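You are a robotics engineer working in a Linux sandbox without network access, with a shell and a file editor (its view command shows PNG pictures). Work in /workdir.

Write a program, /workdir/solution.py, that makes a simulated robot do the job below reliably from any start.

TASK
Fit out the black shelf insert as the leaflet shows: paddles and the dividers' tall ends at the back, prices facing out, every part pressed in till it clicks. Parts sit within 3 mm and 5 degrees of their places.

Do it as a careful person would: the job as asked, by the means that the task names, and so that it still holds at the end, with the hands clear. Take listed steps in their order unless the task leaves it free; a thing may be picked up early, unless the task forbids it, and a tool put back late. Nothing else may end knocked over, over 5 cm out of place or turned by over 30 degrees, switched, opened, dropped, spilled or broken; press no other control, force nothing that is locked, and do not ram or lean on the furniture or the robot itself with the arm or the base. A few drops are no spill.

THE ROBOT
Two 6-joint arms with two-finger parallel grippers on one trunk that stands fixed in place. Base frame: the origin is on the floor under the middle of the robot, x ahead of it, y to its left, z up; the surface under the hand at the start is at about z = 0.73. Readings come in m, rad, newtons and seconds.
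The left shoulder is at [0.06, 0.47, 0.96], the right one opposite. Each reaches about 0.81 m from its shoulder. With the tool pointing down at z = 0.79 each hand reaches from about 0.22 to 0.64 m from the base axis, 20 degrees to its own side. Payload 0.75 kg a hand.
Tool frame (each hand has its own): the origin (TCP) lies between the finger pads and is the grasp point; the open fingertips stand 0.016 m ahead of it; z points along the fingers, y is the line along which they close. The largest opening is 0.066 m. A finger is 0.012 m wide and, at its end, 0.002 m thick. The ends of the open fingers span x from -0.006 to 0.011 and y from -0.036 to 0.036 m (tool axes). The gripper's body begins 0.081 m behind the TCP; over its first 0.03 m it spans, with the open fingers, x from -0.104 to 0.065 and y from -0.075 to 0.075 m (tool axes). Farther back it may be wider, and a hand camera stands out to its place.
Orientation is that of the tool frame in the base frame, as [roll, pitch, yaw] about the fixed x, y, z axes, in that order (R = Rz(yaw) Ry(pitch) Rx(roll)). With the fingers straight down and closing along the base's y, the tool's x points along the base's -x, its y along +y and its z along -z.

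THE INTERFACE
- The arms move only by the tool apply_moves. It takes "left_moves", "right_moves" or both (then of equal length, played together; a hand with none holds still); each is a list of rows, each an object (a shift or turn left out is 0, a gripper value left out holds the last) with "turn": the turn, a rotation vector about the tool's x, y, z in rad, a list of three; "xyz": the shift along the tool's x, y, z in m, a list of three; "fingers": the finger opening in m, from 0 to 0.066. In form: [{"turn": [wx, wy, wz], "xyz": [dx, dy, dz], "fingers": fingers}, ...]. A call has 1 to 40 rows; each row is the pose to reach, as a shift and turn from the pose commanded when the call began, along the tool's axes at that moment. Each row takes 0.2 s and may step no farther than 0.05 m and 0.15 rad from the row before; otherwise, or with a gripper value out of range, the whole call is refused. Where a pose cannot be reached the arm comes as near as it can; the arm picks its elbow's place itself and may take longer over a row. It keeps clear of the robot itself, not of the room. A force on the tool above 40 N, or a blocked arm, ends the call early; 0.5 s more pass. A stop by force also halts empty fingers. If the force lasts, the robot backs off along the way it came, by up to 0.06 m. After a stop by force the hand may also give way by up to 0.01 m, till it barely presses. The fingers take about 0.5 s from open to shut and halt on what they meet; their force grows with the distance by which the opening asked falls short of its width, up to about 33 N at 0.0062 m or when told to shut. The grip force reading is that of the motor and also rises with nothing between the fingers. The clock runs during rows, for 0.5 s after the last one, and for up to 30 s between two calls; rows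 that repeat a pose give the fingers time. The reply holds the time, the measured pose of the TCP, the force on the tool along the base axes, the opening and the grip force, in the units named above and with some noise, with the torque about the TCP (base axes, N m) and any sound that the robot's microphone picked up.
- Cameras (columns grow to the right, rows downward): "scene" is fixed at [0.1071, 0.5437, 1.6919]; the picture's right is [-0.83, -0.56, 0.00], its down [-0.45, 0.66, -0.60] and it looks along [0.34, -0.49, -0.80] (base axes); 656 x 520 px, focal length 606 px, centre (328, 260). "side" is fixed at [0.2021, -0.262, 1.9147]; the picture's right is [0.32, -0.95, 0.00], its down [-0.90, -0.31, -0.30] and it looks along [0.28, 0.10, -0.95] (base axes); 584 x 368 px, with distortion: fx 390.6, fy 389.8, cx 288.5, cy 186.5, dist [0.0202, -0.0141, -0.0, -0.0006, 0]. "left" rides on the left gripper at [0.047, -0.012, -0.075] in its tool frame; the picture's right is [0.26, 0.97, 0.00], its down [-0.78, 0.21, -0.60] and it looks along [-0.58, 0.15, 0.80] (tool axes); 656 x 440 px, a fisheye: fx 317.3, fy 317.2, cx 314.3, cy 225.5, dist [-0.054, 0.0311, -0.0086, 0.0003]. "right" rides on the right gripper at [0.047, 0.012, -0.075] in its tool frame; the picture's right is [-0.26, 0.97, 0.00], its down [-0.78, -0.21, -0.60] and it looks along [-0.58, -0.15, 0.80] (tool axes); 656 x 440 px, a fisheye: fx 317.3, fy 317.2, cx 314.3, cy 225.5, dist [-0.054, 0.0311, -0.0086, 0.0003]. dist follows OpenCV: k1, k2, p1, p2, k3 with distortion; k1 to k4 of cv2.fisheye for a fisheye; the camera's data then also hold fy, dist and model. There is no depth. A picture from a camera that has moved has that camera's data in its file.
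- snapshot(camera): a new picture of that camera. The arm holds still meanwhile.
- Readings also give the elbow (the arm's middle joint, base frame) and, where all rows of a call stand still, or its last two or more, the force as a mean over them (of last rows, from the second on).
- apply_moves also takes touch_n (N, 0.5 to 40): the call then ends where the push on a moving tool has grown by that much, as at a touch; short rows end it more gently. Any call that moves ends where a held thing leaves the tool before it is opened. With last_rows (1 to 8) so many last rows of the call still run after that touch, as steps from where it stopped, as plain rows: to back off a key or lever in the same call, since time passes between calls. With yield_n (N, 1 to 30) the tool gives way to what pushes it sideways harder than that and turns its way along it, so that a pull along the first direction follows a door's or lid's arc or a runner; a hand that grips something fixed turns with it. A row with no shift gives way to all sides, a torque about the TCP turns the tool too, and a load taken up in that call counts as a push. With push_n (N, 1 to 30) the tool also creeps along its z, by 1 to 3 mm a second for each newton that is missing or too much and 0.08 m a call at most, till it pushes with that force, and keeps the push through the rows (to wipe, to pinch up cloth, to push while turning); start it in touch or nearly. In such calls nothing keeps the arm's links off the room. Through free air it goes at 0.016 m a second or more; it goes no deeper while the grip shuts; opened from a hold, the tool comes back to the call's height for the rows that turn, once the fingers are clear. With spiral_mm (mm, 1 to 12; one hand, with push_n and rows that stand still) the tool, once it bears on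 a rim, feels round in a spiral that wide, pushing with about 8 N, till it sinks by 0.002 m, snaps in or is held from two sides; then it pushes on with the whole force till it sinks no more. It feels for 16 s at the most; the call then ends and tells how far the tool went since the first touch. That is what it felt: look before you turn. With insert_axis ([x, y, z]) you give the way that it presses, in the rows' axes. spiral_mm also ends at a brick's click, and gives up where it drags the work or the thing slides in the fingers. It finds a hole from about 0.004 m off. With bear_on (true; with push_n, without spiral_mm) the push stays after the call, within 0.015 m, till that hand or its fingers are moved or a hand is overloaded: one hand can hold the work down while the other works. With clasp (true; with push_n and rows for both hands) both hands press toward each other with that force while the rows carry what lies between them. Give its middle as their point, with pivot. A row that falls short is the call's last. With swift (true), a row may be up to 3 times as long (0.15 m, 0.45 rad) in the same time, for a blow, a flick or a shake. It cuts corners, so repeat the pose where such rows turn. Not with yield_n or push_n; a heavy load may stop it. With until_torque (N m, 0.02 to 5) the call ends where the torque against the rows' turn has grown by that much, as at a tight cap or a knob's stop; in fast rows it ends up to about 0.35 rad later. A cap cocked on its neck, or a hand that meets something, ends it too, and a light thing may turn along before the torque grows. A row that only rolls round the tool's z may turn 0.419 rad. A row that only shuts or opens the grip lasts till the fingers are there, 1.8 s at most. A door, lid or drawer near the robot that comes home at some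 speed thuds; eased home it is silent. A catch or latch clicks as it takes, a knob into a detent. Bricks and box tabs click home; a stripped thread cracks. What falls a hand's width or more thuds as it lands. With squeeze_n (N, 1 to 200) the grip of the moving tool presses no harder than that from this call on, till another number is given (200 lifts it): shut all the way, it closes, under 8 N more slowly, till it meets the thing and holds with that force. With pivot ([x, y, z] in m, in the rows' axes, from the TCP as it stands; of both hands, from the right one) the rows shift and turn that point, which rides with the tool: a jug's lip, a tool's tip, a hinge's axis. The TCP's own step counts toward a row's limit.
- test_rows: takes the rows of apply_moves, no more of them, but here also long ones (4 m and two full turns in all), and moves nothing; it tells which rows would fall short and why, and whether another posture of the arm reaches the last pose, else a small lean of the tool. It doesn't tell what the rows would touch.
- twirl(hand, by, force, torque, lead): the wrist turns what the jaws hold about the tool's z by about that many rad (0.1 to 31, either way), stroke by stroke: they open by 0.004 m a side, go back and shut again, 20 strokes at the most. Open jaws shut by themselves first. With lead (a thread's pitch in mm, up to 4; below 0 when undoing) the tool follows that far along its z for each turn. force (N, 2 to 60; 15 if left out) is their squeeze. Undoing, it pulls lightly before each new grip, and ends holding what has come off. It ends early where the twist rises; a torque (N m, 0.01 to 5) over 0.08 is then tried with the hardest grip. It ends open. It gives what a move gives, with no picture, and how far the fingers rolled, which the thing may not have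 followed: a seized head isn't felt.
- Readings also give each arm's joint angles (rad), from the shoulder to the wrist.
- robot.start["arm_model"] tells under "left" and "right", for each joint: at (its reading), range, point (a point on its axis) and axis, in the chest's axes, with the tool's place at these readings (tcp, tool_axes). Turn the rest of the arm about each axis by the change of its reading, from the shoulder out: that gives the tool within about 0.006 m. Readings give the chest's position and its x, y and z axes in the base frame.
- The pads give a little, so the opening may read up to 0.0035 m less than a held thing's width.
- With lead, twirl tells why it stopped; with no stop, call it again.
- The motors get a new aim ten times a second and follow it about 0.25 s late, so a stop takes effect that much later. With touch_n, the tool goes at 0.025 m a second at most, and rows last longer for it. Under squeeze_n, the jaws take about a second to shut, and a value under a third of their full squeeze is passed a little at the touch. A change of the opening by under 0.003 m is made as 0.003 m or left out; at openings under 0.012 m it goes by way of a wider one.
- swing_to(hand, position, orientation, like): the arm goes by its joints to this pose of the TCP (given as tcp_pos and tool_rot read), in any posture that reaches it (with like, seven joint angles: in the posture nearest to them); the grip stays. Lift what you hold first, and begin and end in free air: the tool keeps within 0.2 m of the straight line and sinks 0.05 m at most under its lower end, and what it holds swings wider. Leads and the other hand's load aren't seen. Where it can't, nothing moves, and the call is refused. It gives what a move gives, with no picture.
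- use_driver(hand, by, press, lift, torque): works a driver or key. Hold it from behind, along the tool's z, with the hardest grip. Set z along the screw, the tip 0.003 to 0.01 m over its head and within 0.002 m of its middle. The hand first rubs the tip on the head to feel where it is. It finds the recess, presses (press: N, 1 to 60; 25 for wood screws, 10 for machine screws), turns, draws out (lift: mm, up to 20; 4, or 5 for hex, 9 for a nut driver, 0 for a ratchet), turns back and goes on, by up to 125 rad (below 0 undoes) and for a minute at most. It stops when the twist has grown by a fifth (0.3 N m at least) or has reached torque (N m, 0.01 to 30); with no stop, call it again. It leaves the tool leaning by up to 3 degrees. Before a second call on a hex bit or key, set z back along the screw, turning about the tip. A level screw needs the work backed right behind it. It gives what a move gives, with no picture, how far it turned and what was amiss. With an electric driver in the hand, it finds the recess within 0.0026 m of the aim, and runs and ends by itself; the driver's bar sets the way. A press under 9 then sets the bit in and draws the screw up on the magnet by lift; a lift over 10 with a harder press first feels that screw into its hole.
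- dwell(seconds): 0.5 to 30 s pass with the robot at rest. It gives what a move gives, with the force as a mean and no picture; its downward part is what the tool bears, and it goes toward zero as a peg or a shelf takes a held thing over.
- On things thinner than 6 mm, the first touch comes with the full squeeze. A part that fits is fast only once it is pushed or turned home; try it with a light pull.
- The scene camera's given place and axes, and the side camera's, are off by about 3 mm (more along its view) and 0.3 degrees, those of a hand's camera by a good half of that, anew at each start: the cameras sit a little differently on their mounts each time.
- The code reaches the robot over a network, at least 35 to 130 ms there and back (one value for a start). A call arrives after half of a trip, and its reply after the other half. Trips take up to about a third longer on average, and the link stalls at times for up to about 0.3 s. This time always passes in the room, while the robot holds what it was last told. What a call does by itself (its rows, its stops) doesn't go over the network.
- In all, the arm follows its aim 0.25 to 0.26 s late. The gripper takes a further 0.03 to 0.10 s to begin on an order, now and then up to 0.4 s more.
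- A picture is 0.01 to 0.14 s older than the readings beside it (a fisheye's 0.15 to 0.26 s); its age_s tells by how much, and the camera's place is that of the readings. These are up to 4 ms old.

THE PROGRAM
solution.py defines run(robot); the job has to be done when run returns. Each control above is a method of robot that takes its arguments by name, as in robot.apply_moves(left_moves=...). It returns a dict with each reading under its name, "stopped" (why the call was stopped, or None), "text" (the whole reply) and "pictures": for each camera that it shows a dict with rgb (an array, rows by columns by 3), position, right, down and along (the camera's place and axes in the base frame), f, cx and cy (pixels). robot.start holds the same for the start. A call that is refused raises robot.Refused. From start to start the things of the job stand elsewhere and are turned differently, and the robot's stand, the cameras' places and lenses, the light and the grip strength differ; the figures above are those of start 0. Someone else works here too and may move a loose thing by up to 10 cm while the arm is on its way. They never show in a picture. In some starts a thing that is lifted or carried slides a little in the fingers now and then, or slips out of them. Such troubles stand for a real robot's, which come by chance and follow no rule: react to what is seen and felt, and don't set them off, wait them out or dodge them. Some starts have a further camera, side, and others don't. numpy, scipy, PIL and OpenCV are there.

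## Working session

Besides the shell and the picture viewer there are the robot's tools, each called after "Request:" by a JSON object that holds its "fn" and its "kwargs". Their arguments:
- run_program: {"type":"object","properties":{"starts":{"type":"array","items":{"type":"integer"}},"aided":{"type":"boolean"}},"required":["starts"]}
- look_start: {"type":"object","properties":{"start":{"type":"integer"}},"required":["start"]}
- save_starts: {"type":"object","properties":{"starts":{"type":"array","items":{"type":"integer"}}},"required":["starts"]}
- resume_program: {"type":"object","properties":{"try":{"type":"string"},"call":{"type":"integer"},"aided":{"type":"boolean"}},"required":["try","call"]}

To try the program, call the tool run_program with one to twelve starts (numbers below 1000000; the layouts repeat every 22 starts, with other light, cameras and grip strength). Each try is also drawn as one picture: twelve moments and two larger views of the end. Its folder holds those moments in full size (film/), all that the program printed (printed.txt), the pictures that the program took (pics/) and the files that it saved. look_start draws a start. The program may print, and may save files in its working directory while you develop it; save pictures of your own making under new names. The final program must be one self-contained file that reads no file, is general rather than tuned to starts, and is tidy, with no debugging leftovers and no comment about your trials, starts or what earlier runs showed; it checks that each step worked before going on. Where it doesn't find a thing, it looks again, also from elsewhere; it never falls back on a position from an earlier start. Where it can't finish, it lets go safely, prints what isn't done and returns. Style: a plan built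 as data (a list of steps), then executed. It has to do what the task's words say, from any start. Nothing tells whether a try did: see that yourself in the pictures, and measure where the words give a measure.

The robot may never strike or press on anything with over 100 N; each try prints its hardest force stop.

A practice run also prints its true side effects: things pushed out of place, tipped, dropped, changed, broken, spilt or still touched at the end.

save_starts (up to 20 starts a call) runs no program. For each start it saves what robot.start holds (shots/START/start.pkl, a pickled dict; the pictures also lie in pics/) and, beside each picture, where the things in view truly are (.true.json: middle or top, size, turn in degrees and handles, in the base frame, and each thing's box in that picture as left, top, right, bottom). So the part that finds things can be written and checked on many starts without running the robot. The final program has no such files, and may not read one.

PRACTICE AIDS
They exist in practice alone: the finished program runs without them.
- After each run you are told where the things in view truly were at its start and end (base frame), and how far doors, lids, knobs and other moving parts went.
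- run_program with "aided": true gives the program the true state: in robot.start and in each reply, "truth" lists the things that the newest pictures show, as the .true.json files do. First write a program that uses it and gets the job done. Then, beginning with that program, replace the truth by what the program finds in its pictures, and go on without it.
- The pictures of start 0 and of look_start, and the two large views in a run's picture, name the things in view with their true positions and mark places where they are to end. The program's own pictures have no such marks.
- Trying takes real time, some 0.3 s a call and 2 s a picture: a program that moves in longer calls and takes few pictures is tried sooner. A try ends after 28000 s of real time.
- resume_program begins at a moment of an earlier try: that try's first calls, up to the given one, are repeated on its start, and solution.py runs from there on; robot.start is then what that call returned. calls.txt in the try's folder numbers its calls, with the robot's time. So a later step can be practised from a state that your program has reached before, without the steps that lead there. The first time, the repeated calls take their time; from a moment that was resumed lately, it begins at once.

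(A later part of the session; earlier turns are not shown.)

Request:
{"fn": "run_program", "kwargs": {"starts": [1006,1007,1008,1009,1010,1011]}}

```text
start 1006: the program ran to its end; ended at 2096 s after 790 calls; force stops 0; side effects: none; picture: runs/031_start1006/film.png
truly, at the start (base frame, m): pusher track middle [0.605, -0.25, 0.759], turned -90.0 degrees; pusher track middle [0.67, -0.309, 0.75], turned 86.0 degrees; pusher track middle [0.378, -0.121, 0.75], turned 46.0 degrees; shelf divider middle [0.625, 0.149, 0.74], turned -108.0 degrees; shelf divider middle [0.579, 0.238, 0.76], turned -87.0 degrees; shelf divider middle [0.668, 0.299, 0.76], turned -89.0 degrees; shelf divider middle [0.613, 0.388, 0.736], turned -64.0 degrees; front stop middle [0.549, -0.201, 0.738], turned 11.0 degrees; front stop middle [0.631, -0.53, 0.736], turned -79.0 degrees; front stop middle [0.48, -0.377, 0.736], turned 91.0 degrees; red lane tag middle [0.436, 0.206, 0.757], turned -95.0 degrees; yellow lane tag middle [0.452, 0.381, 0.757], turned -95.0 degrees; green lane tag middle [0.444, 0.294, 0.757], turned -95.0 degrees; tag rack middle [0.444, 0.294, 0.739], turned -95.0 degrees
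truly, at the end (base frame, m): pusher track middle [0.59, -0.02, 0.781], turned -90.0 degrees; pusher track middle [0.59, 0.05, 0.781], turned -90.0 degrees; pusher track middle [0.59, -0.09, 0.781], turned -90.0 degrees; shelf divider middle [0.59, -0.125, 0.782], turned -90.0 degrees; shelf divider middle [0.59, 0.015, 0.782], turned -90.0 degrees; shelf divider middle [0.59, 0.085, 0.782], turned -90.0 degrees; shelf divider middle [0.59, -0.055, 0.782], turned -90.0 degrees; front stop middle [0.499, 0.05, 0.778], turned 89.0 degrees; front stop middle [0.5, -0.09, 0.778], turned 90.0 degrees; front stop middle [0.5, -0.02, 0.778], turned 90.0 degrees; red lane tag middle [0.469, 0.05, 0.771], turned -90.0 degrees; yellow lane tag middle [0.469, -0.02, 0.771], turned -90.0 degrees; green lane tag middle [0.469, -0.09, 0.771], turned -90.0 degrees; tag rack middle [0.444, 0.294, 0.739], turned -96.0 degrees; gold bottle cap middle [0.485, 0.77, 0.872], turned -102.0 degrees; gold-capped tea bottle middle [0.485, 0.77, 0.803], turned -102.0 degrees
Setback: the stop sits otherwise in the fingers than planned
Setback: the stop sits otherwise in the fingers than planned
All parts have clicked into their seats.

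start 1007: the program ran to its end; ended at 1935 s after 781 calls; force stops 0; side effects: none; picture: runs/031_start1007/film.png
truly, at the start (base frame, m): pusher track middle [0.692, -0.239, 0.75], turned -44.0 degrees; pusher track middle [0.37, -0.238, 0.75], turned 134.0 degrees; pusher track middle [0.633, -0.433, 0.75], turned -51.0 degrees; shelf divider middle [0.568, 0.163, 0.736], turned 93.0 degrees; shelf divider middle [0.62, 0.239, 0.736], turned 75.0 degrees; shelf divider middle [0.551, 0.311, 0.76], turned -89.0 degrees; shelf divider middle [0.491, 0.467, 0.736], turned 2.0 degrees; front stop middle [0.423, -0.072, 0.736], turned 128.0 degrees; front stop middle [0.435, -0.382, 0.736], turned -121.0 degrees; front stop middle [0.554, -0.241, 0.736], turned -93.0 degrees; red lane tag middle [0.354, 0.093, 0.757], turned -114.0 degrees; yellow lane tag middle [0.425, 0.254, 0.757], turned -114.0 degrees; green lane tag middle [0.389, 0.173, 0.757], turned -114.0 degrees; tag rack middle [0.389, 0.173, 0.739], turned -114.0 degrees
truly, at the end (base frame, m): pusher track middle [0.59, -0.09, 0.781], turned -90.0 degrees; pusher track middle [0.59, -0.02, 0.781], turned -90.0 degrees; pusher track middle [0.59, 0.05, 0.781], turned -90.0 degrees; shelf divider middle [0.59, 0.085, 0.782], turned -90.0 degrees; shelf divider middle [0.59, -0.125, 0.782], turned -90.0 degrees; shelf divider middle [0.59, 0.015, 0.782], turned -90.0 degrees; shelf divider middle [0.59, -0.055, 0.782], turned -90.0 degrees; front stop middle [0.499, 0.05, 0.778], turned 90.0 degrees; front stop middle [0.5, -0.02, 0.778], turned 91.0 degrees; front stop middle [0.499, -0.09, 0.778], turned 91.0 degrees; red lane tag middle [0.469, 0.05, 0.771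], turned -90.0 degrees; yellow lane tag middle [0.469, -0.02, 0.771], turned -90.0 degrees; green lane tag middle [0.469, -0.09, 0.771], turned -90.0 degrees; tag rack middle [0.388, 0.174, 0.739], turned -114.0 degrees; gold bottle cap middle [0.485, 0.77, 0.872], turned -102.0 degrees; gold-capped tea bottle middle [0.485, 0.77, 0.803], turned -102.0 degrees
All parts have clicked into their seats.

start 1008: the program ran to its end; ended at 1991 s after 783 calls; force stops 0; side effects: none; picture: runs/031_start1008/film.png
truly, at the start (base frame, m): pusher track middle [0.388, -0.193, 0.75], turned 39.0 degrees; pusher track middle [0.719, -0.339, 0.75], turned -103.0 degrees; pusher track middle [0.554, -0.227, 0.75], turned -112.0 degrees; shelf divider middle [0.613, 0.197, 0.76], turned -81.0 degrees; shelf divider middle [0.565, 0.249, 0.76], turned -90.0 degrees; shelf divider middle [0.567, 0.315, 0.736], turned 96.0 degrees; shelf divider middle [0.615, 0.449, 0.736], turned 151.0 degrees; front stop middle [0.438, -0.071, 0.756], turned 83.0 degrees; front stop middle [0.579, -0.49, 0.736], turned -81.0 degrees; front stop middle [0.485, -0.343, 0.736], turned 28.0 degrees; red lane tag middle [0.378, 0.093, 0.757], turned -103.0 degrees; yellow lane tag middle [0.419, 0.264, 0.757], turned -103.0 degrees; green lane tag middle [0.398, 0.178, 0.757], turned -103.0 degrees; tag rack middle [0.398, 0.178, 0.739], turned -103.0 degrees
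truly, at the end (base frame, m): pusher track middle [0.59, -0.09, 0.781], turned -90.0 degrees; pusher track middle [0.59, 0.05, 0.781], turned -90.0 degrees; pusher track middle [0.59, -0.02, 0.781], turned -90.0 degrees; shelf divider middle [0.59, 0.015, 0.782], turned -90.0 degrees; shelf divider middle [0.59, 0.085, 0.782], turned -90.0 degrees; shelf divider middle [0.59, -0.055, 0.782], turned -90.0 degrees; shelf divider middle [0.59, -0.125, 0.782], turned -90.0 degrees; front stop middle [0.499, 0.05, 0.778], turned 91.0 degrees; front stop middle [0.5, -0.09, 0.778], turned 90.0 degrees; front stop middle [0.5, -0.02, 0.778], turned 91.0 degrees; red lane tag middle [0.469, 0.05, 0.771], turned -90.0 degrees; yellow lane tag middle [0.469, -0.02, 0.771], turned -90.0 degrees; green lane tag middle [0.469, -0.09, 0.771], turned -90.0 degrees; tag rack middle [0.397, 0.179, 0.739], turned -103.0 degrees; gold bottle cap middle [0.485, 0.77, 0.872], turned -102.0 degrees; gold-capped tea bottle middle [0.485, 0.77, 0.803], turned -102.0 degrees
Setback: the track is not where it was
Setback: the track is not where it was
Setback: the track sits otherwise in the fingers than planned
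All parts have clicked into their seats.

start 1009: the program ran to its end; ended at 2204 s after 851 calls; force stops 0; side effects: none; picture: runs/031_start1009/film.png
truly, at the start (base frame, m): pusher track middle [0.56, -0.269, 0.759], turned -91.0 degrees; pusher track middle [0.347, -0.129, 0.75], turned 77.0 degrees; pusher track middle [0.7, -0.441, 0.75], turned 140.0 degrees; shelf divider middle [0.622, 0.15, 0.76], turned -89.0 degrees; shelf divider middle [0.624, 0.238, 0.736], turned -95.0 degrees; shelf divider middle [0.545, 0.312, 0.76], turned -92.0 degrees; shelf divider middle [0.577, 0.45, 0.736], turned 45.0 degrees; front stop middle [0.549, -0.5, 0.736], turned 170.0 degrees; front stop middle [0.714, -0.297, 0.736], turned 140.0 degrees; front stop middle [0.395, -0.366, 0.736], turned -33.0 degrees; red lane tag middle [0.394, 0.215, 0.757], turned -94.0 degrees; yellow lane tag middle [0.406, 0.391, 0.757], turned -94.0 degrees; green lane tag middle [0.4, 0.303, 0.757], turned -94.0 degrees; tag rack middle [0.4, 0.303, 0.739], turned -94.0 degrees
truly, at the end (base frame, m): pusher track middle [0.59, -0.02, 0.781], turned -90.0 degrees; pusher track middle [0.59, -0.09, 0.781], turned -90.0 degrees; pusher track middle [0.59, 0.05, 0.781], turned -90.0 degrees; shelf divider middle [0.59, 0.015, 0.782], turned -90.0 degrees; shelf divider middle [0.59, -0.125, 0.782], turned -90.0 degrees; shelf divider middle [0.59, 0.085, 0.782], turned -90.0 degrees; shelf divider middle [0.59, -0.055, 0.782], turned -90.0 degrees; front stop middle [0.499, -0.02, 0.778], turned 90.0 degrees; front stop middle [0.499, -0.09, 0.778], turned 90.0 degrees; front stop middle [0.5, 0.05, 0.778], turned 89.0 degrees; red lane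 tag middle [0.469, 0.05, 0.771], turned -90.0 degrees; yellow lane tag middle [0.469, -0.02, 0.771], turned -90.0 degrees; green lane tag middle [0.469, -0.09, 0.771], turned -90.0 degrees; tag rack middle [0.399, 0.303, 0.739], turned -94.0 degrees; gold-capped tea bottle middle [0.485, 0.77, 0.803], turned -102.0 degrees
Setback: the track sits otherwise in the fingers than planned
Setback: the track is not where it was
Setback: the stop lies otherwise than planned
Setback: the stop lies otherwise than planned
All parts have clicked into their seats.

start 1010: the program ran to its end; ended at 2147 s after 854 calls; force stops 0; side effects: none; picture: runs/031_start1010/film.png
truly, at the start (base frame, m): pusher track middle [0.42, -0.246, 0.75], turned -150.0 degrees; pusher track middle [0.363, -0.516, 0.75], turned -130.0 degrees; pusher track middle [0.521, -0.434, 0.75], turned -23.0 degrees; shelf divider middle [0.585, 0.157, 0.76], turned -88.0 degrees; shelf divider middle [0.604, 0.215, 0.76], turned -103.0 degrees; shelf divider middle [0.632, 0.313, 0.76], turned -69.0 degrees; shelf divider middle [0.651, 0.471, 0.736], turned -51.0 degrees; front stop middle [0.408, -0.389, 0.736], turned 22.0 degrees; front stop middle [0.628, -0.197, 0.737], turned -157.0 degrees; front stop middle [0.713, -0.489, 0.736], turned 136.0 degrees; red lane tag middle [0.399, 0.168, 0.757], turned -97.0 degrees; yellow lane tag middle [0.421, 0.343, 0.757], turned -97.0 degrees; green lane tag middle [0.41, 0.256, 0.757], turned -97.0 degrees; tag rack middle [0.41, 0.256, 0.739], turned -97.0 degrees
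truly, at the end (base frame, m): pusher track middle [0.59, -0.02, 0.781], turned -90.0 degrees; pusher track middle [0.59, 0.05, 0.781], turned -90.0 degrees; pusher track middle [0.59, -0.09, 0.781], turned -90.0 degrees; shelf divider middle [0.59, 0.015, 0.782], turned -90.0 degrees; shelf divider middle [0.59, -0.055, 0.782], turned -90.0 degrees; shelf divider middle [0.59, 0.085, 0.782], turned -90.0 degrees; shelf divider middle [0.59, -0.125, 0.782], turned -90.0 degrees; front stop middle [0.499, 0.05, 0.778], turned 89.0 degrees; front stop middle [0.499, -0.02, 0.778], turned 90.0 degrees; front stop middle [0.499, -0.09, 0.778], turned 90.0 degrees; red lane tag middle [0.469, 0.05, 0.771], turned -90.0 degrees; yellow lane tag middle [0.469, -0.02, 0.771], turned -90.0 degrees; green lane tag middle [0.469, -0.09, 0.771], turned -90.0 degrees; tag rack middle [0.411, 0.256, 0.739], turned -97.0 degrees; gold bottle cap middle [0.485, 0.77, 0.872], turned -102.0 degrees; gold-capped tea bottle middle [0.485, 0.77, 0.803], turned -102.0 degrees
Setback: the track sits otherwise in the fingers than planned
Setback: the divider lies otherwise than planned
All parts have clicked into their seats.

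start 1011: the program ran to its end; ended at 2053 s after 813 calls; force stops 0; side effects: none; picture: runs/031_start1011/film.png
truly, at the start (base frame, m): pusher track middle [0.588, -0.244, 0.759], turned -85.0 degrees; pusher track middle [0.519, -0.464, 0.75], turned 124.0 degrees; pusher track middle [0.691, -0.477, 0.75], turned -114.0 degrees; shelf divider middle [0.604, 0.177, 0.736], turned 127.0 degrees; shelf divider middle [0.593, 0.265, 0.76], turned -89.0 degrees; shelf divider middle [0.736, 0.373, 0.736], turned 146.0 degrees; shelf divider middle [0.573, 0.436, 0.736], turned -4.0 degrees; front stop middle [0.324, -0.461, 0.736], turned 54.0 degrees; front stop middle [0.559, -0.345, 0.736], turned -116.0 degrees; front stop middle [0.452, -0.176, 0.736], turned -64.0 degrees; red lane tag middle [0.434, 0.227, 0.757], turned -94.0 degrees; yellow lane tag middle [0.446, 0.402, 0.757], turned -94.0 degrees; green lane tag middle [0.44, 0.314, 0.757], turned -94.0 degrees; tag rack middle [0.44, 0.314, 0.739], turned -94.0 degrees
truly, at the end (base frame, m): pusher track middle [0.59, -0.02, 0.781], turned -90.0 degrees; pusher track middle [0.59, -0.09, 0.781], turned -90.0 degrees; pusher track middle [0.59, 0.05, 0.781], turned -90.0 degrees; shelf divider middle [0.59, -0.055, 0.782], turned -90.0 degrees; shelf divider middle [0.59, 0.015, 0.782], turned -90.0 degrees; shelf divider middle [0.59, -0.125, 0.782], turned -90.0 degrees; shelf divider middle [0.59, 0.085, 0.782], turned -90.0 degrees; front stop middle [0.5, -0.02, 0.778], turned 90.0 degrees; front stop middle [0.499, -0.09, 0.778], turned 91.0 degrees; front stop middle [0.499, 0.05, 0.778], turned 90.0 degrees; red lane tag middle [0.469, 0.05, 0.771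], turned -90.0 degrees; yellow lane tag middle [0.469, -0.02, 0.771], turned -90.0 degrees; green lane tag middle [0.469, -0.09, 0.771], turned -90.0 degrees; tag rack middle [0.439, 0.314, 0.739], turned -94.0 degrees; gold bottle cap middle [0.485, 0.77, 0.872], turned -102.0 degrees; gold-capped tea bottle middle [0.485, 0.77, 0.803], turned -102.0 degrees
Setback: the divider is not where it was
All parts have clicked into their seats.
```

```bash
cd /workdir; cp solution.py dev/final_v030.py
```

```text
(no output)
```

Request:
{"fn": "run_program", "kwargs": {"starts": [1016,1017,1018,1019,1020,1021]}}

```text
start 1016: the program ran to its end; ended at 2207 s after 855 calls; force stops 0; side effects: none; picture: runs/032_start1016/film.png
truly, at the start (base frame, m): pusher track middle [0.421, -0.274, 0.75], turned 175.0 degrees; pusher track middle [0.715, -0.377, 0.75], turned -19.0 degrees; pusher track middle [0.57, -0.522, 0.75], turned -79.0 degrees; shelf divider middle [0.582, 0.156, 0.736], turned -73.0 degrees; shelf divider middle [0.578, 0.256, 0.76], turned -98.0 degrees; shelf divider middle [0.59, 0.305, 0.76], turned -90.0 degrees; shelf divider middle [0.617, 0.439, 0.736], turned 146.0 degrees; front stop middle [0.626, -0.233, 0.736], turned -147.0 degrees; front stop middle [0.55, -0.194, 0.756], turned 110.0 degrees; front stop middle [0.569, -0.406, 0.736], turned -37.0 degrees; red lane tag middle [0.443, 0.202, 0.757], turned -91.0 degrees; yellow lane tag middle [0.445, 0.378, 0.757], turned -91.0 degrees; green lane tag middle [0.444, 0.29, 0.757], turned -91.0 degrees; tag rack middle [0.444, 0.29, 0.739], turned -91.0 degrees
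truly, at the end (base frame, m): pusher track middle [0.59, -0.02, 0.781], turned -90.0 degrees; pusher track middle [0.59, 0.05, 0.781], turned -90.0 degrees; pusher track middle [0.59, -0.09, 0.781], turned -90.0 degrees; shelf divider middle [0.59, -0.125, 0.782], turned -90.0 degrees; shelf divider middle [0.59, 0.015, 0.782], turned -90.0 degrees; shelf divider middle [0.59, 0.085, 0.782], turned -90.0 degrees; shelf divider middle [0.59, -0.055, 0.782], turned -90.0 degrees; front stop middle [0.5, -0.09, 0.778], turned 90.0 degrees; front stop middle [0.5, 0.05, 0.778], turned 90.0 degrees; front stop middle [0.499, -0.02, 0.778], turned 90.0 degrees; red lane tag middle [0.469, 0.05, 0.771], turned -90.0 degrees; yellow lane tag middle [0.469, -0.02, 0.771], turned -90.0 degrees; green lane tag middle [0.469, -0.09, 0.771], turned -90.0 degrees; tag rack middle [0.443, 0.29, 0.739], turned -91.0 degrees; gold bottle cap middle [0.485, 0.77, 0.872], turned -102.0 degrees; gold-capped tea bottle middle [0.485, 0.77, 0.803], turned -102.0 degrees
Setback: the right arm was stopped: stopped in row 11 (right hand): the held thing left the tool; the commanded pose is now the measured one
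Setback: the track is not where it was
Setback: the divider sits otherwise in the fingers than planned
Setback: the stop sits otherwise in the fingers than planned
All parts have clicked into their seats.

start 1017: the program ran to its end; ended at 2184 s after 858 calls; force stops 0; side effects: none; picture: runs/032_start1017/film.png
truly, at the start (base frame, m): pusher track middle [0.624, -0.22, 0.75], turned 129.0 degrees; pusher track middle [0.658, -0.475, 0.75], turned -44.0 degrees; pusher track middle [0.438, -0.493, 0.75], turned -89.0 degrees; shelf divider middle [0.575, 0.156, 0.76], turned -89.0 degrees; shelf divider middle [0.663, 0.249, 0.736], turned -87.0 degrees; shelf divider middle [0.643, 0.334, 0.736], turned 89.0 degrees; shelf divider middle [0.544, 0.439, 0.736], turned -88.0 degrees; front stop middle [0.388, -0.368, 0.736], turned -14.0 degrees; front stop middle [0.502, -0.395, 0.736], turned -140.0 degrees; front stop middle [0.423, -0.204, 0.736], turned -172.0 degrees; red lane tag middle [0.435, 0.173, 0.757], turned -93.0 degrees; yellow lane tag middle [0.443, 0.349, 0.757], turned -93.0 degrees; green lane tag middle [0.439, 0.261, 0.757], turned -93.0 degrees; tag rack middle [0.439, 0.261, 0.739], turned -93.0 degrees
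truly, at the end (base frame, m): pusher track middle [0.59, -0.02, 0.781], turned -90.0 degrees; pusher track middle [0.59, 0.05, 0.781], turned -90.0 degrees; pusher track middle [0.59, -0.09, 0.781], turned -90.0 degrees; shelf divider middle [0.59, 0.015, 0.782], turned -90.0 degrees; shelf divider middle [0.59, -0.055, 0.782], turned -90.0 degrees; shelf divider middle [0.59, -0.125, 0.782], turned -90.0 degrees; shelf divider middle [0.59, 0.085, 0.782], turned -90.0 degrees; front stop middle [0.5, -0.02, 0.778], turned 90.0 degrees; front stop middle [0.499, -0.09, 0.778], turned 91.0 degrees; front stop middle [0.5, 0.05, 0.778], turned 89.0 degrees; red lane tag middle [0.469, 0.05, 0.771], turned -90.0 degrees; yellow lane tag middle [0.469, -0.02, 0.771], turned -90.0 degrees; green lane tag middle [0.469, -0.09, 0.771], turned -90.0 degrees; tag rack middle [0.438, 0.261, 0.739], turned -93.0 degrees; gold bottle cap middle [0.485, 0.77, 0.872], turned -102.0 degrees; gold-capped tea bottle middle [0.485, 0.77, 0.803], turned -102.0 degrees
Setback: the track sits otherwise in the fingers than planned
Setback: the track sits otherwise in the fingers than planned
Setback: the stop is not where it was
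All parts have clicked into their seats.

start 1018: the program ran to its end; ended at 1988 s after 786 calls; force stops 0; side effects: none; picture: runs/032_start1018/film.png
truly, at the start (base frame, m): pusher track middle [0.594, -0.221, 0.75], turned -133.0 degrees; pusher track middle [0.567, -0.316, 0.75], turned 113.0 degrees; pusher track middle [0.409, -0.302, 0.75], turned 122.0 degrees; shelf divider middle [0.605, 0.194, 0.736], turned -84.0 degrees; shelf divider middle [0.59, 0.25, 0.76], turned -90.0 degrees; shelf divider middle [0.591, 0.293, 0.76], turned -86.0 degrees; shelf divider middle [0.592, 0.385, 0.736], turned -87.0 degrees; front stop middle [0.428, -0.151, 0.736], turned -61.0 degrees; front stop middle [0.697, -0.355, 0.736], turned 121.0 degrees; front stop middle [0.391, -0.523, 0.736], turned 2.0 degrees; red lane tag middle [0.406, 0.181, 0.757], turned -107.0 degrees; yellow lane tag middle [0.459, 0.349, 0.757], turned -107.0 degrees; green lane tag middle [0.433, 0.265, 0.757], turned -107.0 degrees; tag rack middle [0.433, 0.265, 0.739], turned -107.0 degrees
truly, at the end (base frame, m): pusher track middle [0.59, -0.09, 0.781], turned -90.0 degrees; pusher track middle [0.59, 0.05, 0.781], turned -90.0 degrees; pusher track middle [0.59, -0.02, 0.781], turned -90.0 degrees; shelf divider middle [0.59, -0.125, 0.782], turned -90.0 degrees; shelf divider middle [0.59, 0.015, 0.782], turned -90.0 degrees; shelf divider middle [0.59, 0.085, 0.782], turned -90.0 degrees; shelf divider middle [0.59, -0.055, 0.782], turned -90.0 degrees; front stop middle [0.499, 0.05, 0.778], turned 91.0 degrees; front stop middle [0.499, -0.09, 0.778], turned 90.0 degrees; front stop middle [0.499, -0.02, 0.778], turned 90.0 degrees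; red lane tag middle [0.469, 0.05, 0.771], turned -90.0 degrees; yellow lane tag middle [0.469, -0.02, 0.771], turned -90.0 degrees; green lane tag middle [0.469, -0.09, 0.771], turned -90.0 degrees; tag rack middle [0.436, 0.264, 0.739], turned -108.0 degrees; gold bottle cap middle [0.485, 0.77, 0.872], turned -102.0 degrees; gold-capped tea bottle middle [0.485, 0.77, 0.803], turned -102.0 degrees
Setback: the tag sits otherwise in the fingers than planned
All parts have clicked into their seats.

start 1019: the program ran to its end; ended at 1908 s after 753 calls; force stops 0; side effects: none; picture: runs/032_start1019/film.png
truly, at the start (base frame, m): pusher track middle [0.389, -0.195, 0.75], turned -140.0 degrees; pusher track middle [0.585, -0.271, 0.75], turned -127.0 degrees; pusher track middle [0.589, -0.378, 0.759], turned -86.0 degrees; shelf divider middle [0.58, 0.178, 0.76], turned -106.0 degrees; shelf divider middle [0.613, 0.244, 0.76], turned -88.0 degrees; shelf divider middle [0.608, 0.294, 0.76], turned -95.0 degrees; shelf divider middle [0.613, 0.419, 0.736], turned 42.0 degrees; front stop middle [0.582, -0.452, 0.736], turned -159.0 degrees; front stop middle [0.443, -0.503, 0.736], turned -88.0 degrees; front stop middle [0.441, -0.355, 0.736], turned -7.0 degrees; red lane tag middle [0.401, 0.107, 0.757], turned -98.0 degrees; yellow lane tag middle [0.426, 0.281, 0.757], turned -98.0 degrees; green lane tag middle [0.414, 0.194, 0.757], turned -98.0 degrees; tag rack middle [0.414, 0.194, 0.739], turned -98.0 degrees
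truly, at the end (base frame, m): pusher track middle [0.59, 0.05, 0.781], turned -90.0 degrees; pusher track middle [0.59, -0.09, 0.781], turned -90.0 degrees; pusher track middle [0.59, -0.02, 0.781], turned -90.0 degrees; shelf divider middle [0.59, 0.085, 0.782], turned -90.0 degrees; shelf divider middle [0.59, 0.015, 0.782], turned -90.0 degrees; shelf divider middle [0.59, -0.055, 0.782], turned -90.0 degrees; shelf divider middle [0.59, -0.125, 0.782], turned -90.0 degrees; front stop middle [0.5, -0.02, 0.778], turned 90.0 degrees; front stop middle [0.5, -0.09, 0.778], turned 89.0 degrees; front stop middle [0.5, 0.05, 0.778], turned 89.0 degrees; red lane tag middle [0.469, 0.05, 0.771], turned -90.0 degrees; yellow lane tag middle [0.469, -0.02, 0.771], turned -90.0 degrees; green lane tag middle [0.469, -0.09, 0.771], turned -90.0 degrees; tag rack middle [0.413, 0.194, 0.739], turned -98.0 degrees; gold bottle cap middle [0.485, 0.77, 0.872], turned -102.0 degrees; gold-capped tea bottle middle [0.485, 0.77, 0.803], turned -102.0 degrees
truly, parts that move: red gift box right inner wall turns from 90 (shut) to 0 (open) degrees: 0 at the start, 0 to 0 on the way, 0 at the end
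Setback: the stop sits otherwise in the fingers than planned
Setback: the stop sits otherwise in the fingers than planned
All parts have clicked into their seats.

start 1020: the program ran to its end; ended at 2044 s after 780 calls; force stops 0; side effects: none; picture: runs/032_start1020/film.png
truly, at the start (base frame, m): pusher track middle [0.377, -0.271, 0.75], turned 145.0 degrees; pusher track middle [0.541, -0.255, 0.75], turned 160.0 degrees; pusher track middle [0.312, -0.477, 0.75], turned -24.0 degrees; shelf divider middle [0.558, 0.178, 0.736], turned 100.0 degrees; shelf divider middle [0.621, 0.248, 0.76], turned -91.0 degrees; shelf divider middle [0.61, 0.304, 0.76], turned -99.0 degrees; shelf divider middle [0.57, 0.45, 0.736], turned 171.0 degrees; front stop middle [0.73, -0.324, 0.736], turned -66.0 degrees; front stop middle [0.716, -0.444, 0.736], turned 72.0 degrees; front stop middle [0.577, -0.503, 0.736], turned 165.0 degrees; red lane tag middle [0.399, 0.163, 0.757], turned -99.0 degrees; yellow lane tag middle [0.426, 0.337, 0.757], turned -99.0 degrees; green lane tag middle [0.413, 0.25, 0.757], turned -99.0 degrees; tag rack middle [0.413, 0.25, 0.739], turned -99.0 degrees
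truly, at the end (base frame, m): pusher track middle [0.59, -0.02, 0.781], turned -90.0 degrees; pusher track middle [0.59, -0.09, 0.781], turned -90.0 degrees; pusher track middle [0.59, 0.05, 0.781], turned -90.0 degrees; shelf divider middle [0.59, -0.125, 0.782], turned -90.0 degrees; shelf divider middle [0.59, 0.015, 0.782], turned -90.0 degrees; shelf divider middle [0.59, 0.085, 0.782], turned -90.0 degrees; shelf divider middle [0.59, -0.055, 0.782], turned -90.0 degrees; front stop middle [0.5, -0.02, 0.778], turned 91.0 degrees; front stop middle [0.499, -0.09, 0.778], turned 90.0 degrees; front stop middle [0.499, 0.05, 0.778], turned 90.0 degrees; red lane tag middle [0.469, 0.05, 0.771], turned -90.0 degrees; yellow lane tag middle [0.469, -0.02, 0.771], turned -90.0 degrees; green lane tag middle [0.469, -0.09, 0.771], turned -90.0 degrees; tag rack middle [0.411, 0.251, 0.739], turned -99.0 degrees; gold bottle cap middle [0.485, 0.77, 0.872], turned -102.0 degrees; gold-capped tea bottle middle [0.485, 0.77, 0.803], turned -102.0 degrees
All parts have clicked into their seats.

start 1021: the program ran to its end; ended at 2205 s after 860 calls; force stops 0; side effects: none; picture: runs/032_start1021/film.png
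truly, at the start (base frame, m): pusher track middle [0.68, -0.412, 0.75], turned 85.0 degrees; pusher track middle [0.737, -0.305, 0.75], turned 100.0 degrees; pusher track middle [0.523, -0.316, 0.75], turned 94.0 degrees; shelf divider middle [0.605, 0.171, 0.736], turned 113.0 degrees; shelf divider middle [0.584, 0.259, 0.76], turned -93.0 degrees; shelf divider middle [0.613, 0.308, 0.76], turned -83.0 degrees; shelf divider middle [0.643, 0.412, 0.736], turned -98.0 degrees; front stop middle [0.442, -0.438, 0.736], turned -51.0 degrees; front stop middle [0.687, -0.171, 0.736], turned 113.0 degrees; front stop middle [0.543, -0.206, 0.736], turned -138.0 degrees; red lane tag middle [0.454, 0.227, 0.757], turned -71.0 degrees; yellow lane tag middle [0.398, 0.394, 0.757], turned -71.0 degrees; green lane tag middle [0.426, 0.31, 0.757], turned -71.0 degrees; tag rack middle [0.426, 0.31, 0.739], turned -71.0 degrees
truly, at the end (base frame, m): pusher track middle [0.59, 0.05, 0.781], turned -90.0 degrees; pusher track middle [0.59, -0.09, 0.781], turned -90.0 degrees; pusher track middle [0.59, -0.02, 0.781], turned -90.0 degrees; shelf divider middle [0.59, -0.125, 0.782], turned -90.0 degrees; shelf divider middle [0.59, 0.085, 0.782], turned -90.0 degrees; shelf divider middle [0.59, 0.015, 0.782], turned -90.0 degrees; shelf divider middle [0.59, -0.055, 0.782], turned -90.0 degrees; front stop middle [0.5, -0.02, 0.778], turned 90.0 degrees; front stop middle [0.499, -0.09, 0.778], turned 90.0 degrees; front stop middle [0.5, 0.05, 0.778], turned 89.0 degrees; red lane tag middle [0.469, 0.05, 0.771], turned -90.0 degrees; yellow lane tag middle [0.469, -0.02, 0.771], turned -90.0 degrees; green lane tag middle [0.469, -0.09, 0.771], turned -90.0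 degrees; tag rack middle [0.423, 0.31, 0.739], turned -71.0 degrees; gold bottle cap middle [0.485, 0.77, 0.872], turned -102.0 degrees; gold-capped tea bottle middle [0.485, 0.77, 0.803], turned -102.0 degrees
Setback: the stop is not where it was
Setback: the stop is not where it was
Setback: the stop is not where it was
Setback: the stop is not where it was
All parts have clicked into their seats.
```

```bash
cd /workdir; cmp solution.py dev/final_v030.py && cmp solution.py runs/032_start1021/solution.py && echo same
```

```text
same
```

Request:
{"fn": "run_program", "kwargs": {"starts": [1012,1013,1014,1015,1033,1043]}}

```text
start 1012: the program ran to its end; ended at 2108 s after 821 calls; force stops 0; side effects: none; picture: runs/033_start1012/film.png
truly, at the start (base frame, m): pusher track middle [0.441, -0.196, 0.75], turned -155.0 degrees; pusher track middle [0.665, -0.298, 0.75], turned -83.0 degrees; pusher track middle [0.77, -0.495, 0.75], turned -61.0 degrees; shelf divider middle [0.59, 0.195, 0.76], turned -90.0 degrees; shelf divider middle [0.587, 0.255, 0.76], turned -92.0 degrees; shelf divider middle [0.598, 0.299, 0.76], turned -89.0 degrees; shelf divider middle [0.638, 0.382, 0.736], turned 74.0 degrees; front stop middle [0.522, -0.353, 0.736], turned -82.0 degrees; front stop middle [0.468, -0.514, 0.736], turned -18.0 degrees; front stop middle [0.432, -0.34, 0.736], turned 42.0 degrees; red lane tag middle [0.404, 0.216, 0.757], turned -107.0 degrees; yellow lane tag middle [0.457, 0.384, 0.757], turned -107.0 degrees; green lane tag middle [0.43, 0.3, 0.757], turned -107.0 degrees; tag rack middle [0.43, 0.3, 0.739], turned -107.0 degrees
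truly, at the end (base frame, m): pusher track middle [0.59, -0.02, 0.781], turned -90.0 degrees; pusher track middle [0.59, -0.09, 0.781], turned -90.0 degrees; pusher track middle [0.59, 0.05, 0.781], turned -90.0 degrees; shelf divider middle [0.59, 0.015, 0.782], turned -90.0 degrees; shelf divider middle [0.59, 0.085, 0.782], turned -90.0 degrees; shelf divider middle [0.59, -0.055, 0.782], turned -90.0 degrees; shelf divider middle [0.59, -0.125, 0.782], turned -90.0 degrees; front stop middle [0.499, 0.05, 0.778], turned 90.0 degrees; front stop middle [0.5, -0.09, 0.778], turned 90.0 degrees; front stop middle [0.5, -0.02, 0.778], turned 91.0 degrees; red lane tag middle [0.469, 0.05, 0.771], turned -90.0 degrees; yellow lane tag middle [0.469, -0.02, 0.771], turned -90.0 degrees; green lane tag middle [0.469, -0.09, 0.771], turned -90.0 degrees; tag rack middle [0.429, 0.3, 0.739], turned -108.0 degrees; gold bottle cap middle [0.485, 0.77, 0.872], turned -102.0 degrees; gold-capped tea bottle middle [0.485, 0.77, 0.803], turned -102.0 degrees
Setback: the stop lies otherwise than planned
Setback: the stop lies otherwise than planned
Setback: the stop sits otherwise in the fingers than planned
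Setback: the stop sits otherwise in the fingers than planned
All parts have clicked into their seats.

start 1013: the program ran to its end; ended at 2018 s after 809 calls; force stops 0; side effects: none; picture: runs/033_start1013/film.png
truly, at the start (base frame, m): pusher track middle [0.539, -0.216, 0.759], turned -88.0 degrees; pusher track middle [0.563, -0.337, 0.75], turned -88.0 degrees; pusher track middle [0.377, -0.448, 0.75], turned 169.0 degrees; shelf divider middle [0.639, 0.167, 0.738], turned -118.0 degrees; shelf divider middle [0.59, 0.25, 0.76], turned -90.0 degrees; shelf divider middle [0.553, 0.308, 0.76], turned -99.0 degrees; shelf divider middle [0.612, 0.441, 0.736], turned -151.0 degrees; front stop middle [0.423, 0.04, 0.736], turned 90.0 degrees; front stop middle [0.637, -0.422, 0.736], turned 55.0 degrees; front stop middle [0.43, -0.291, 0.736], turned -66.0 degrees; red lane tag middle [0.432, 0.18, 0.757], turned -92.0 degrees; yellow lane tag middle [0.439, 0.356, 0.757], turned -92.0 degrees; green lane tag middle [0.435, 0.268, 0.757], turned -92.0 degrees; tag rack middle [0.435, 0.268, 0.739], turned -92.0 degrees
truly, at the end (base frame, m): pusher track middle [0.59, -0.02, 0.781], turned -90.0 degrees; pusher track middle [0.59, -0.09, 0.781], turned -90.0 degrees; pusher track middle [0.59, 0.05, 0.781], turned -90.0 degrees; shelf divider middle [0.59, -0.125, 0.782], turned -90.0 degrees; shelf divider middle [0.59, 0.015, 0.782], turned -90.0 degrees; shelf divider middle [0.59, 0.085, 0.782], turned -90.0 degrees; shelf divider middle [0.59, -0.055, 0.782], turned -90.0 degrees; front stop middle [0.499, 0.05, 0.778], turned 89.0 degrees; front stop middle [0.5, -0.09, 0.778], turned 90.0 degrees; front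 stop middle [0.5, -0.02, 0.778], turned 90.0 degrees; red lane tag middle [0.469, 0.05, 0.771], turned -90.0 degrees; yellow lane tag middle [0.469, -0.02, 0.771], turned -89.0 degrees; green lane tag middle [0.469, -0.09, 0.771], turned -90.0 degrees; tag rack middle [0.435, 0.268, 0.739], turned -92.0 degrees; gold-capped tea bottle middle [0.485, 0.77, 0.803], turned -102.0 degrees
Setback: the stop lies otherwise than planned
All parts have clicked into their seats.

start 1014: the program ran to its end; ended at 2132 s after 854 calls; force stops 0; side effects: none; picture: runs/033_start1014/film.png
truly, at the start (base frame, m): pusher track middle [0.609, -0.269, 0.759], turned -106.0 degrees; pusher track middle [0.759, -0.437, 0.75], turned 96.0 degrees; pusher track middle [0.514, -0.507, 0.75], turned 58.0 degrees; shelf divider middle [0.619, 0.157, 0.76], turned -91.0 degrees; shelf divider middle [0.628, 0.266, 0.76], turned -92.0 degrees; shelf divider middle [0.583, 0.323, 0.76], turned -96.0 degrees; shelf divider middle [0.661, 0.425, 0.736], turned -62.0 degrees; front stop middle [0.668, -0.18, 0.737], turned 161.0 degrees; front stop middle [0.512, -0.368, 0.736], turned 17.0 degrees; front stop middle [0.418, -0.293, 0.736], turned 172.0 degrees; red lane tag middle [0.439, 0.233, 0.757], turned -83.0 degrees; yellow lane tag middle [0.416, 0.407, 0.757], turned -83.0 degrees; green lane tag middle [0.428, 0.32, 0.757], turned -83.0 degrees; tag rack middle [0.428, 0.32, 0.739], turned -83.0 degrees
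truly, at the end (base frame, m): pusher track middle [0.59, -0.02, 0.781], turned -90.0 degrees; pusher track middle [0.59, 0.05, 0.781], turned -90.0 degrees; pusher track middle [0.59, -0.09, 0.781], turned -90.0 degrees; shelf divider middle [0.59, 0.015, 0.782], turned -90.0 degrees; shelf divider middle [0.59, 0.085, 0.782], turned -90.0 degrees; shelf divider middle [0.59, -0.055, 0.782], turned -90.0 degrees; shelf divider middle [0.59, -0.125, 0.782], turned -90.0 degrees; front stop middle [0.499, -0.09, 0.778], turned 91.0 degrees; front stop middle [0.499, -0.02, 0.778], turned 90.0 degrees; front stop middle [0.499, 0.05, 0.778], turned 89.0 degrees; red lane tag middle [0.469, 0.05, 0.771], turned -90.0 degrees; yellow lane tag middle [0.469, -0.02, 0.771], turned -90.0 degrees; green lane tag middle [0.469, -0.09, 0.771], turned -90.0 degrees; tag rack middle [0.427, 0.321, 0.739], turned -83.0 degrees; gold bottle cap middle [0.485, 0.77, 0.872], turned -102.0 degrees; gold-capped tea bottle middle [0.485, 0.77, 0.803], turned -102.0 degrees
Setback: the track is not where it was
Setback: the stop is not where it was
All parts have clicked into their seats.

start 1015: the program ran to its end; ended at 2078 s after 831 calls; force stops 0; side effects: none; picture: runs/033_start1015/film.png
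truly, at the start (base frame, m): pusher track middle [0.572, -0.222, 0.759], turned -86.0 degrees; pusher track middle [0.551, -0.305, 0.75], turned -83.0 degrees; pusher track middle [0.727, -0.332, 0.75], turned 73.0 degrees; shelf divider middle [0.608, 0.196, 0.76], turned -92.0 degrees; shelf divider middle [0.584, 0.249, 0.76], turned -86.0 degrees; shelf divider middle [0.628, 0.328, 0.76], turned -88.0 degrees; shelf divider middle [0.621, 0.461, 0.736], turned 15.0 degrees; front stop middle [0.404, -0.169, 0.736], turned -32.0 degrees; front stop middle [0.41, -0.346, 0.736], turned 138.0 degrees; front stop middle [0.451, -0.461, 0.736], turned 69.0 degrees; red lane tag middle [0.412, 0.23, 0.757], turned -101.0 degrees; yellow lane tag middle [0.445, 0.403, 0.757], turned -101.0 degrees; green lane tag middle [0.428, 0.316, 0.757], turned -101.0 degrees; tag rack middle [0.428, 0.316, 0.739], turned -101.0 degrees
truly, at the end (base frame, m): pusher track middle [0.59, -0.02, 0.781], turned -90.0 degrees; pusher track middle [0.59, -0.09, 0.781], turned -90.0 degrees; pusher track middle [0.59, 0.05, 0.781], turned -90.0 degrees; shelf divider middle [0.59, 0.085, 0.782], turned -90.0 degrees; shelf divider middle [0.59, 0.015, 0.782], turned -90.0 degrees; shelf divider middle [0.59, -0.055, 0.782], turned -90.0 degrees; shelf divider middle [0.59, -0.125, 0.782], turned -90.0 degrees; front stop middle [0.499, 0.05, 0.778], turned 90.0 degrees; front stop middle [0.499, -0.09, 0.778], turned 90.0 degrees; front stop middle [0.499, -0.02, 0.778], turned 90.0 degrees; red lane tag middle [0.469, 0.05, 0.771], turned -90.0 degrees; yellow lane tag middle [0.469, -0.02, 0.771], turned -90.0 degrees; green lane tag middle [0.469, -0.09, 0.771], turned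 -90.0 degrees; tag rack middle [0.427, 0.316, 0.739], turned -101.0 degrees
truly, parts that move: red gift box right inner wall turns from 90 (shut) to 0 (open) degrees: 0 at the start, 0 to 0 on the way, 0 at the end
Setback: the track is not where it was
Setback: the right arm was stopped: stopped in row 4 (right hand): the held thing left the tool; the commanded pose is now the measured one
All parts have clicked into their seats.

start 1033: the program ran to its end; ended at 2376 s after 903 calls; force stops 0; side effects: none; picture: runs/033_start1033/film.png
truly, at the start (base frame, m): pusher track middle [0.588, -0.244, 0.759], turned -85.0 degrees; pusher track middle [0.519, -0.464, 0.75], turned 124.0 degrees; pusher track middle [0.691, -0.477, 0.75], turned -114.0 degrees; shelf divider middle [0.604, 0.177, 0.736], turned 127.0 degrees; shelf divider middle [0.593, 0.265, 0.76], turned -89.0 degrees; shelf divider middle [0.736, 0.373, 0.736], turned 146.0 degrees; shelf divider middle [0.573, 0.436, 0.736], turned -4.0 degrees; front stop middle [0.324, -0.461, 0.736], turned 54.0 degrees; front stop middle [0.559, -0.345, 0.736], turned -116.0 degrees; front stop middle [0.452, -0.176, 0.736], turned -64.0 degrees; red lane tag middle [0.434, 0.227, 0.757], turned -94.0 degrees; yellow lane tag middle [0.446, 0.402, 0.757], turned -94.0 degrees; green lane tag middle [0.44, 0.314, 0.757], turned -94.0 degrees; tag rack middle [0.44, 0.314, 0.739], turned -94.0 degrees
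truly, at the end (base frame, m): pusher track middle [0.59, -0.02, 0.781], turned -90.0 degrees; pusher track middle [0.59, -0.09, 0.781], turned -90.0 degrees; pusher track middle [0.59, 0.05, 0.781], turned -90.0 degrees; shelf divider middle [0.59, -0.055, 0.782], turned -90.0 degrees; shelf divider middle [0.59, 0.015, 0.782], turned -90.0 degrees; shelf divider middle [0.59, -0.125, 0.782], turned -90.0 degrees; shelf divider middle [0.59, 0.085, 0.782], turned -90.0 degrees; front stop middle [0.5, -0.09, 0.778], turned 90.0 degrees; front stop middle [0.499, -0.02, 0.778], turned 90.0 degrees; front stop middle [0.5, 0.05, 0.778], turned 90.0 degrees; red lane tag middle [0.469, 0.05, 0.771], turned -90.0 degrees; yellow lane tag middle [0.469, -0.02, 0.771], turned -90.0 degrees; green lane tag middle [0.469, -0.09, 0.771], turned -90.0 degrees; tag rack middle [0.438, 0.315, 0.739], turned -94.0 degrees; gold bottle cap middle [0.485, 0.77, 0.872], turned -102.0 degrees; gold-capped tea bottle middle [0.485, 0.77, 0.803], turned -102.0 degrees
Setback: the divider is not where it was
Setback: the divider is not where it was
Setback: the divider is not where it was
Setback: the divider is not where it was
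Setback: the divider is not where it was
Setback: the stop sits otherwise in the fingers than planned
Setback: the stop sits otherwise in the fingers than planned
All parts have clicked into their seats.

start 1043: the program ran to its end; ended at 5988 s after 2047 calls; force stops 0; side effects: none; picture: runs/033_start1043/film.png
truly, at the start (base frame, m): pusher track middle [0.68, -0.412, 0.75], turned 85.0 degrees; pusher track middle [0.737, -0.305, 0.75], turned 100.0 degrees; pusher track middle [0.523, -0.316, 0.75], turned 94.0 degrees; shelf divider middle [0.605, 0.171, 0.736], turned 113.0 degrees; shelf divider middle [0.584, 0.259, 0.76], turned -93.0 degrees; shelf divider middle [0.613, 0.308, 0.76], turned -83.0 degrees; shelf divider middle [0.643, 0.412, 0.736], turned -98.0 degrees; front stop middle [0.442, -0.438, 0.736], turned -51.0 degrees; front stop middle [0.687, -0.171, 0.736], turned 113.0 degrees; front stop middle [0.543, -0.206, 0.736], turned -138.0 degrees; red lane tag middle [0.454, 0.227, 0.757], turned -71.0 degrees; yellow lane tag middle [0.398, 0.394, 0.757], turned -71.0 degrees; green lane tag middle [0.426, 0.31, 0.757], turned -71.0 degrees; tag rack middle [0.426, 0.31, 0.739], turned -71.0 degrees
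truly, at the end (base frame, m): pusher track middle [0.59, -0.09, 0.781], turned -90.0 degrees; pusher track middle [0.59, 0.05, 0.781], turned -90.0 degrees; pusher track middle [0.59, -0.02, 0.781], turned -90.0 degrees; shelf divider middle [0.59, -0.125, 0.782], turned -90.0 degrees; shelf divider middle [0.59, 0.085, 0.782], turned -90.0 degrees; shelf divider middle [0.59, 0.015, 0.782], turned -90.0 degrees; shelf divider middle [0.59, -0.055, 0.782], turned -90.0 degrees; front stop middle [0.5, 0.05, 0.778], turned 90.0 degrees; front stop middle [0.5, -0.02, 0.778], turned -90.0 degrees; red lane tag middle [0.454, 0.227, 0.757], turned -71.0 degrees; yellow lane tag middle [0.398, 0.394, 0.757], turned -71.0 degrees; green lane tag middle [0.426, 0.31, 0.757], turned -71.0 degrees; tag rack middle [0.426, 0.31, 0.739], turned -71.0 degrees; gold bottle cap middle [0.485, 0.77, 0.872], turned -102.0 degrees; gold-capped tea bottle middle [0.485, 0.77, 0.803], turned -102.0 degrees
truly, parts that move: red gift box right inner wall turns from 90 (shut) to 0 (open) degrees: 0 at the start, 0 to 0 on the way, 0 at the end
Setback: the track is not where it was
Setback: the divider is not where it was
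Setback: the right arm was stopped: stopped in row 23 (right hand): the held thing left the tool; the commanded pose is now the measured one
Setback: the stop is not where it was
Setback: the stop is not where it was
Setback: the stop is not where it was
Setback: the stop is not where it was
Setback: no stop is to be seen
Setback: the stop is not where it was
Setback: the stop is not where it was
Setback: the stop is not where it was
Setback: the stop is not where it was
Setback: the stop is not where it was
Setback: the stop is not where it was
Setback: no stop is to be seen
Setback: the stop is not where it was
Setback: the stop is not where it was
Setback: the stop is not where it was
Setback: the stop is not where it was
Setback: no stop is to be seen
Setback: no stop is to be seen
Not done: fit the stop -70 mm left of the middle
Not done: fit the tag -70 mm left of the middle
Not done: fit the tag 0 mm left of the middle
Not done: fit the tag 70 mm left of the middle
```

View /workdir/runs/033_start1043/film.png

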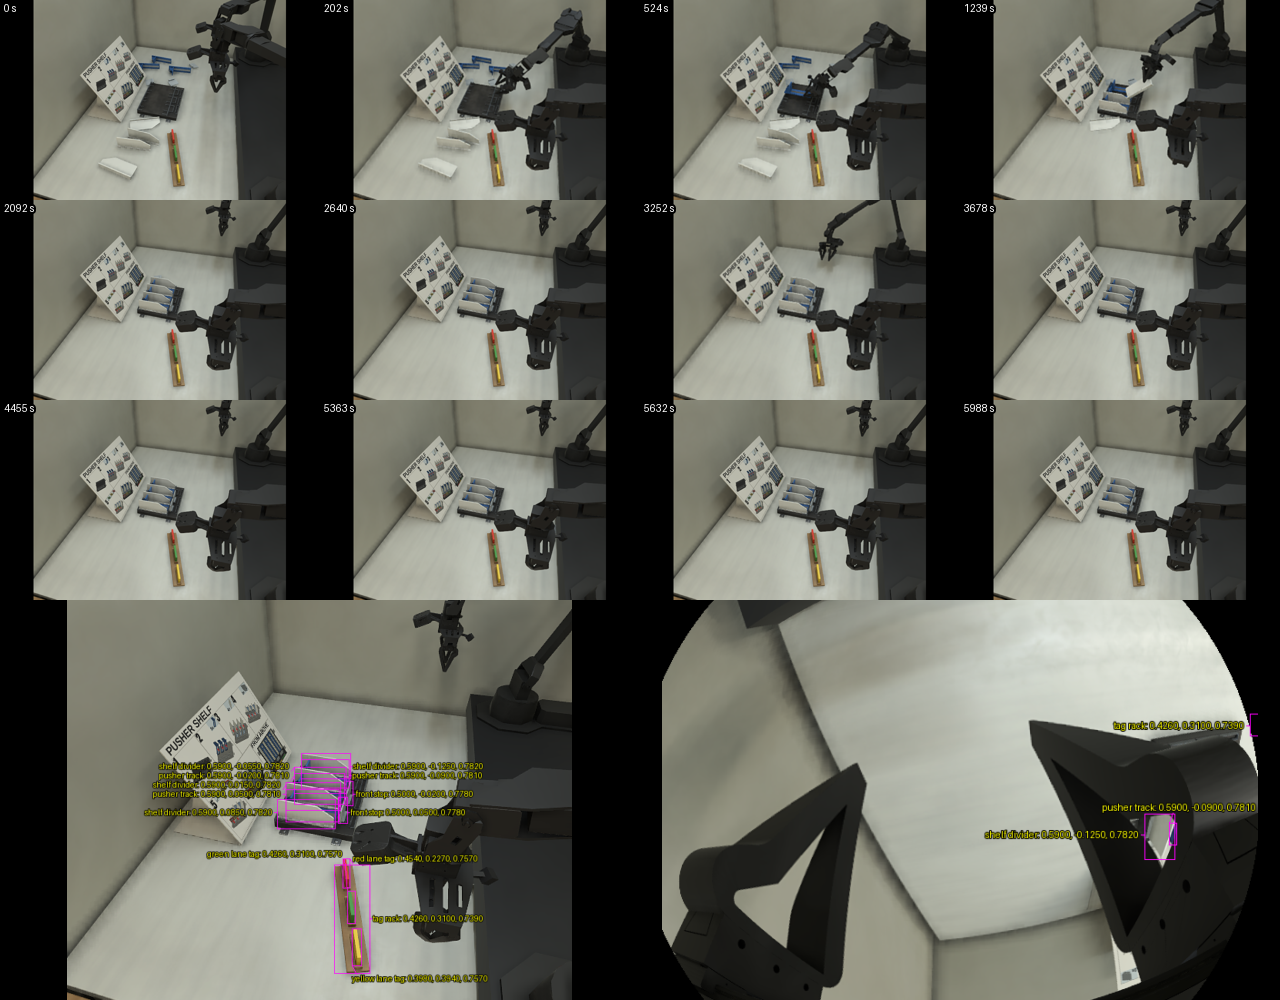

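```bash
cd /workdir; ls runs/033_start1043 runs/033_start1043/film; ls runs/033_start1043/pics | wc -l; ls runs/033_start1043/pics | head -8; head -5 runs/033_start1043/calls.txt | cut -c1-250; wc -l runs/033_start1043/calls.txt; cat runs/033_start1043/printed.txt | head -40; df -h /workdir | tail -1
```

```text
runs/033_start1043:
calls.txt
film
film.png
pics
printed.txt
solution.py

runs/033_start1043/film:
00_0s.png
01_202s.png
02_524s.png
03_1239s.png
04_2092s.png
05_2640s.png
06_3252s.png
07_3678s.png
08_4455s.png
09_5363s.png
10_5632s.png
11_5988s.png
1668
000_left.json
000_left.png
000_right.json
000_right.png
000_scene.json
000_scene.png
000_side.json
000_side.png
1 1.6 s swing_to
2 3.2 s swing_to
3 4.2 s apply_moves
4 4.3 s snapshot
5 5.3 s apply_moves
2047 runs/033_start1043/calls.txt
Setback: the track is not where it was
Setback: the divider is not where it was
Setback: the right arm was stopped: stopped in row 23 (right hand): the held thing left the tool; the commanded pose is now the measured one
Setback: the stop is not where it was
Setback: the stop is not where it was
Setback: the stop is not where it was
Setback: the stop is not where it was
Setback: no stop is to be seen
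Setback: the stop is not where it was
Setback: the stop is not where it was
Setback: the stop is not where it was
Setback: the stop is not where it was
Setback: the stop is not where it was
Setback: the stop is not where it was
Setback: no stop is to be seen
Setback: the stop is not where it was
Setback: the stop is not where it was
Setback: the stop is not where it was
Setback: the stop is not where it was
Setback: no stop is to be seen
Setback: no stop is to be seen
Not done: fit the stop -70 mm left of the middle
Not done: fit the tag -70 mm left of the middle
Not done: fit the tag 0 mm left of the middle
Not done: fit the tag 70 mm left of the middle
/dev/vda        252G   15G   67G  18% /
```

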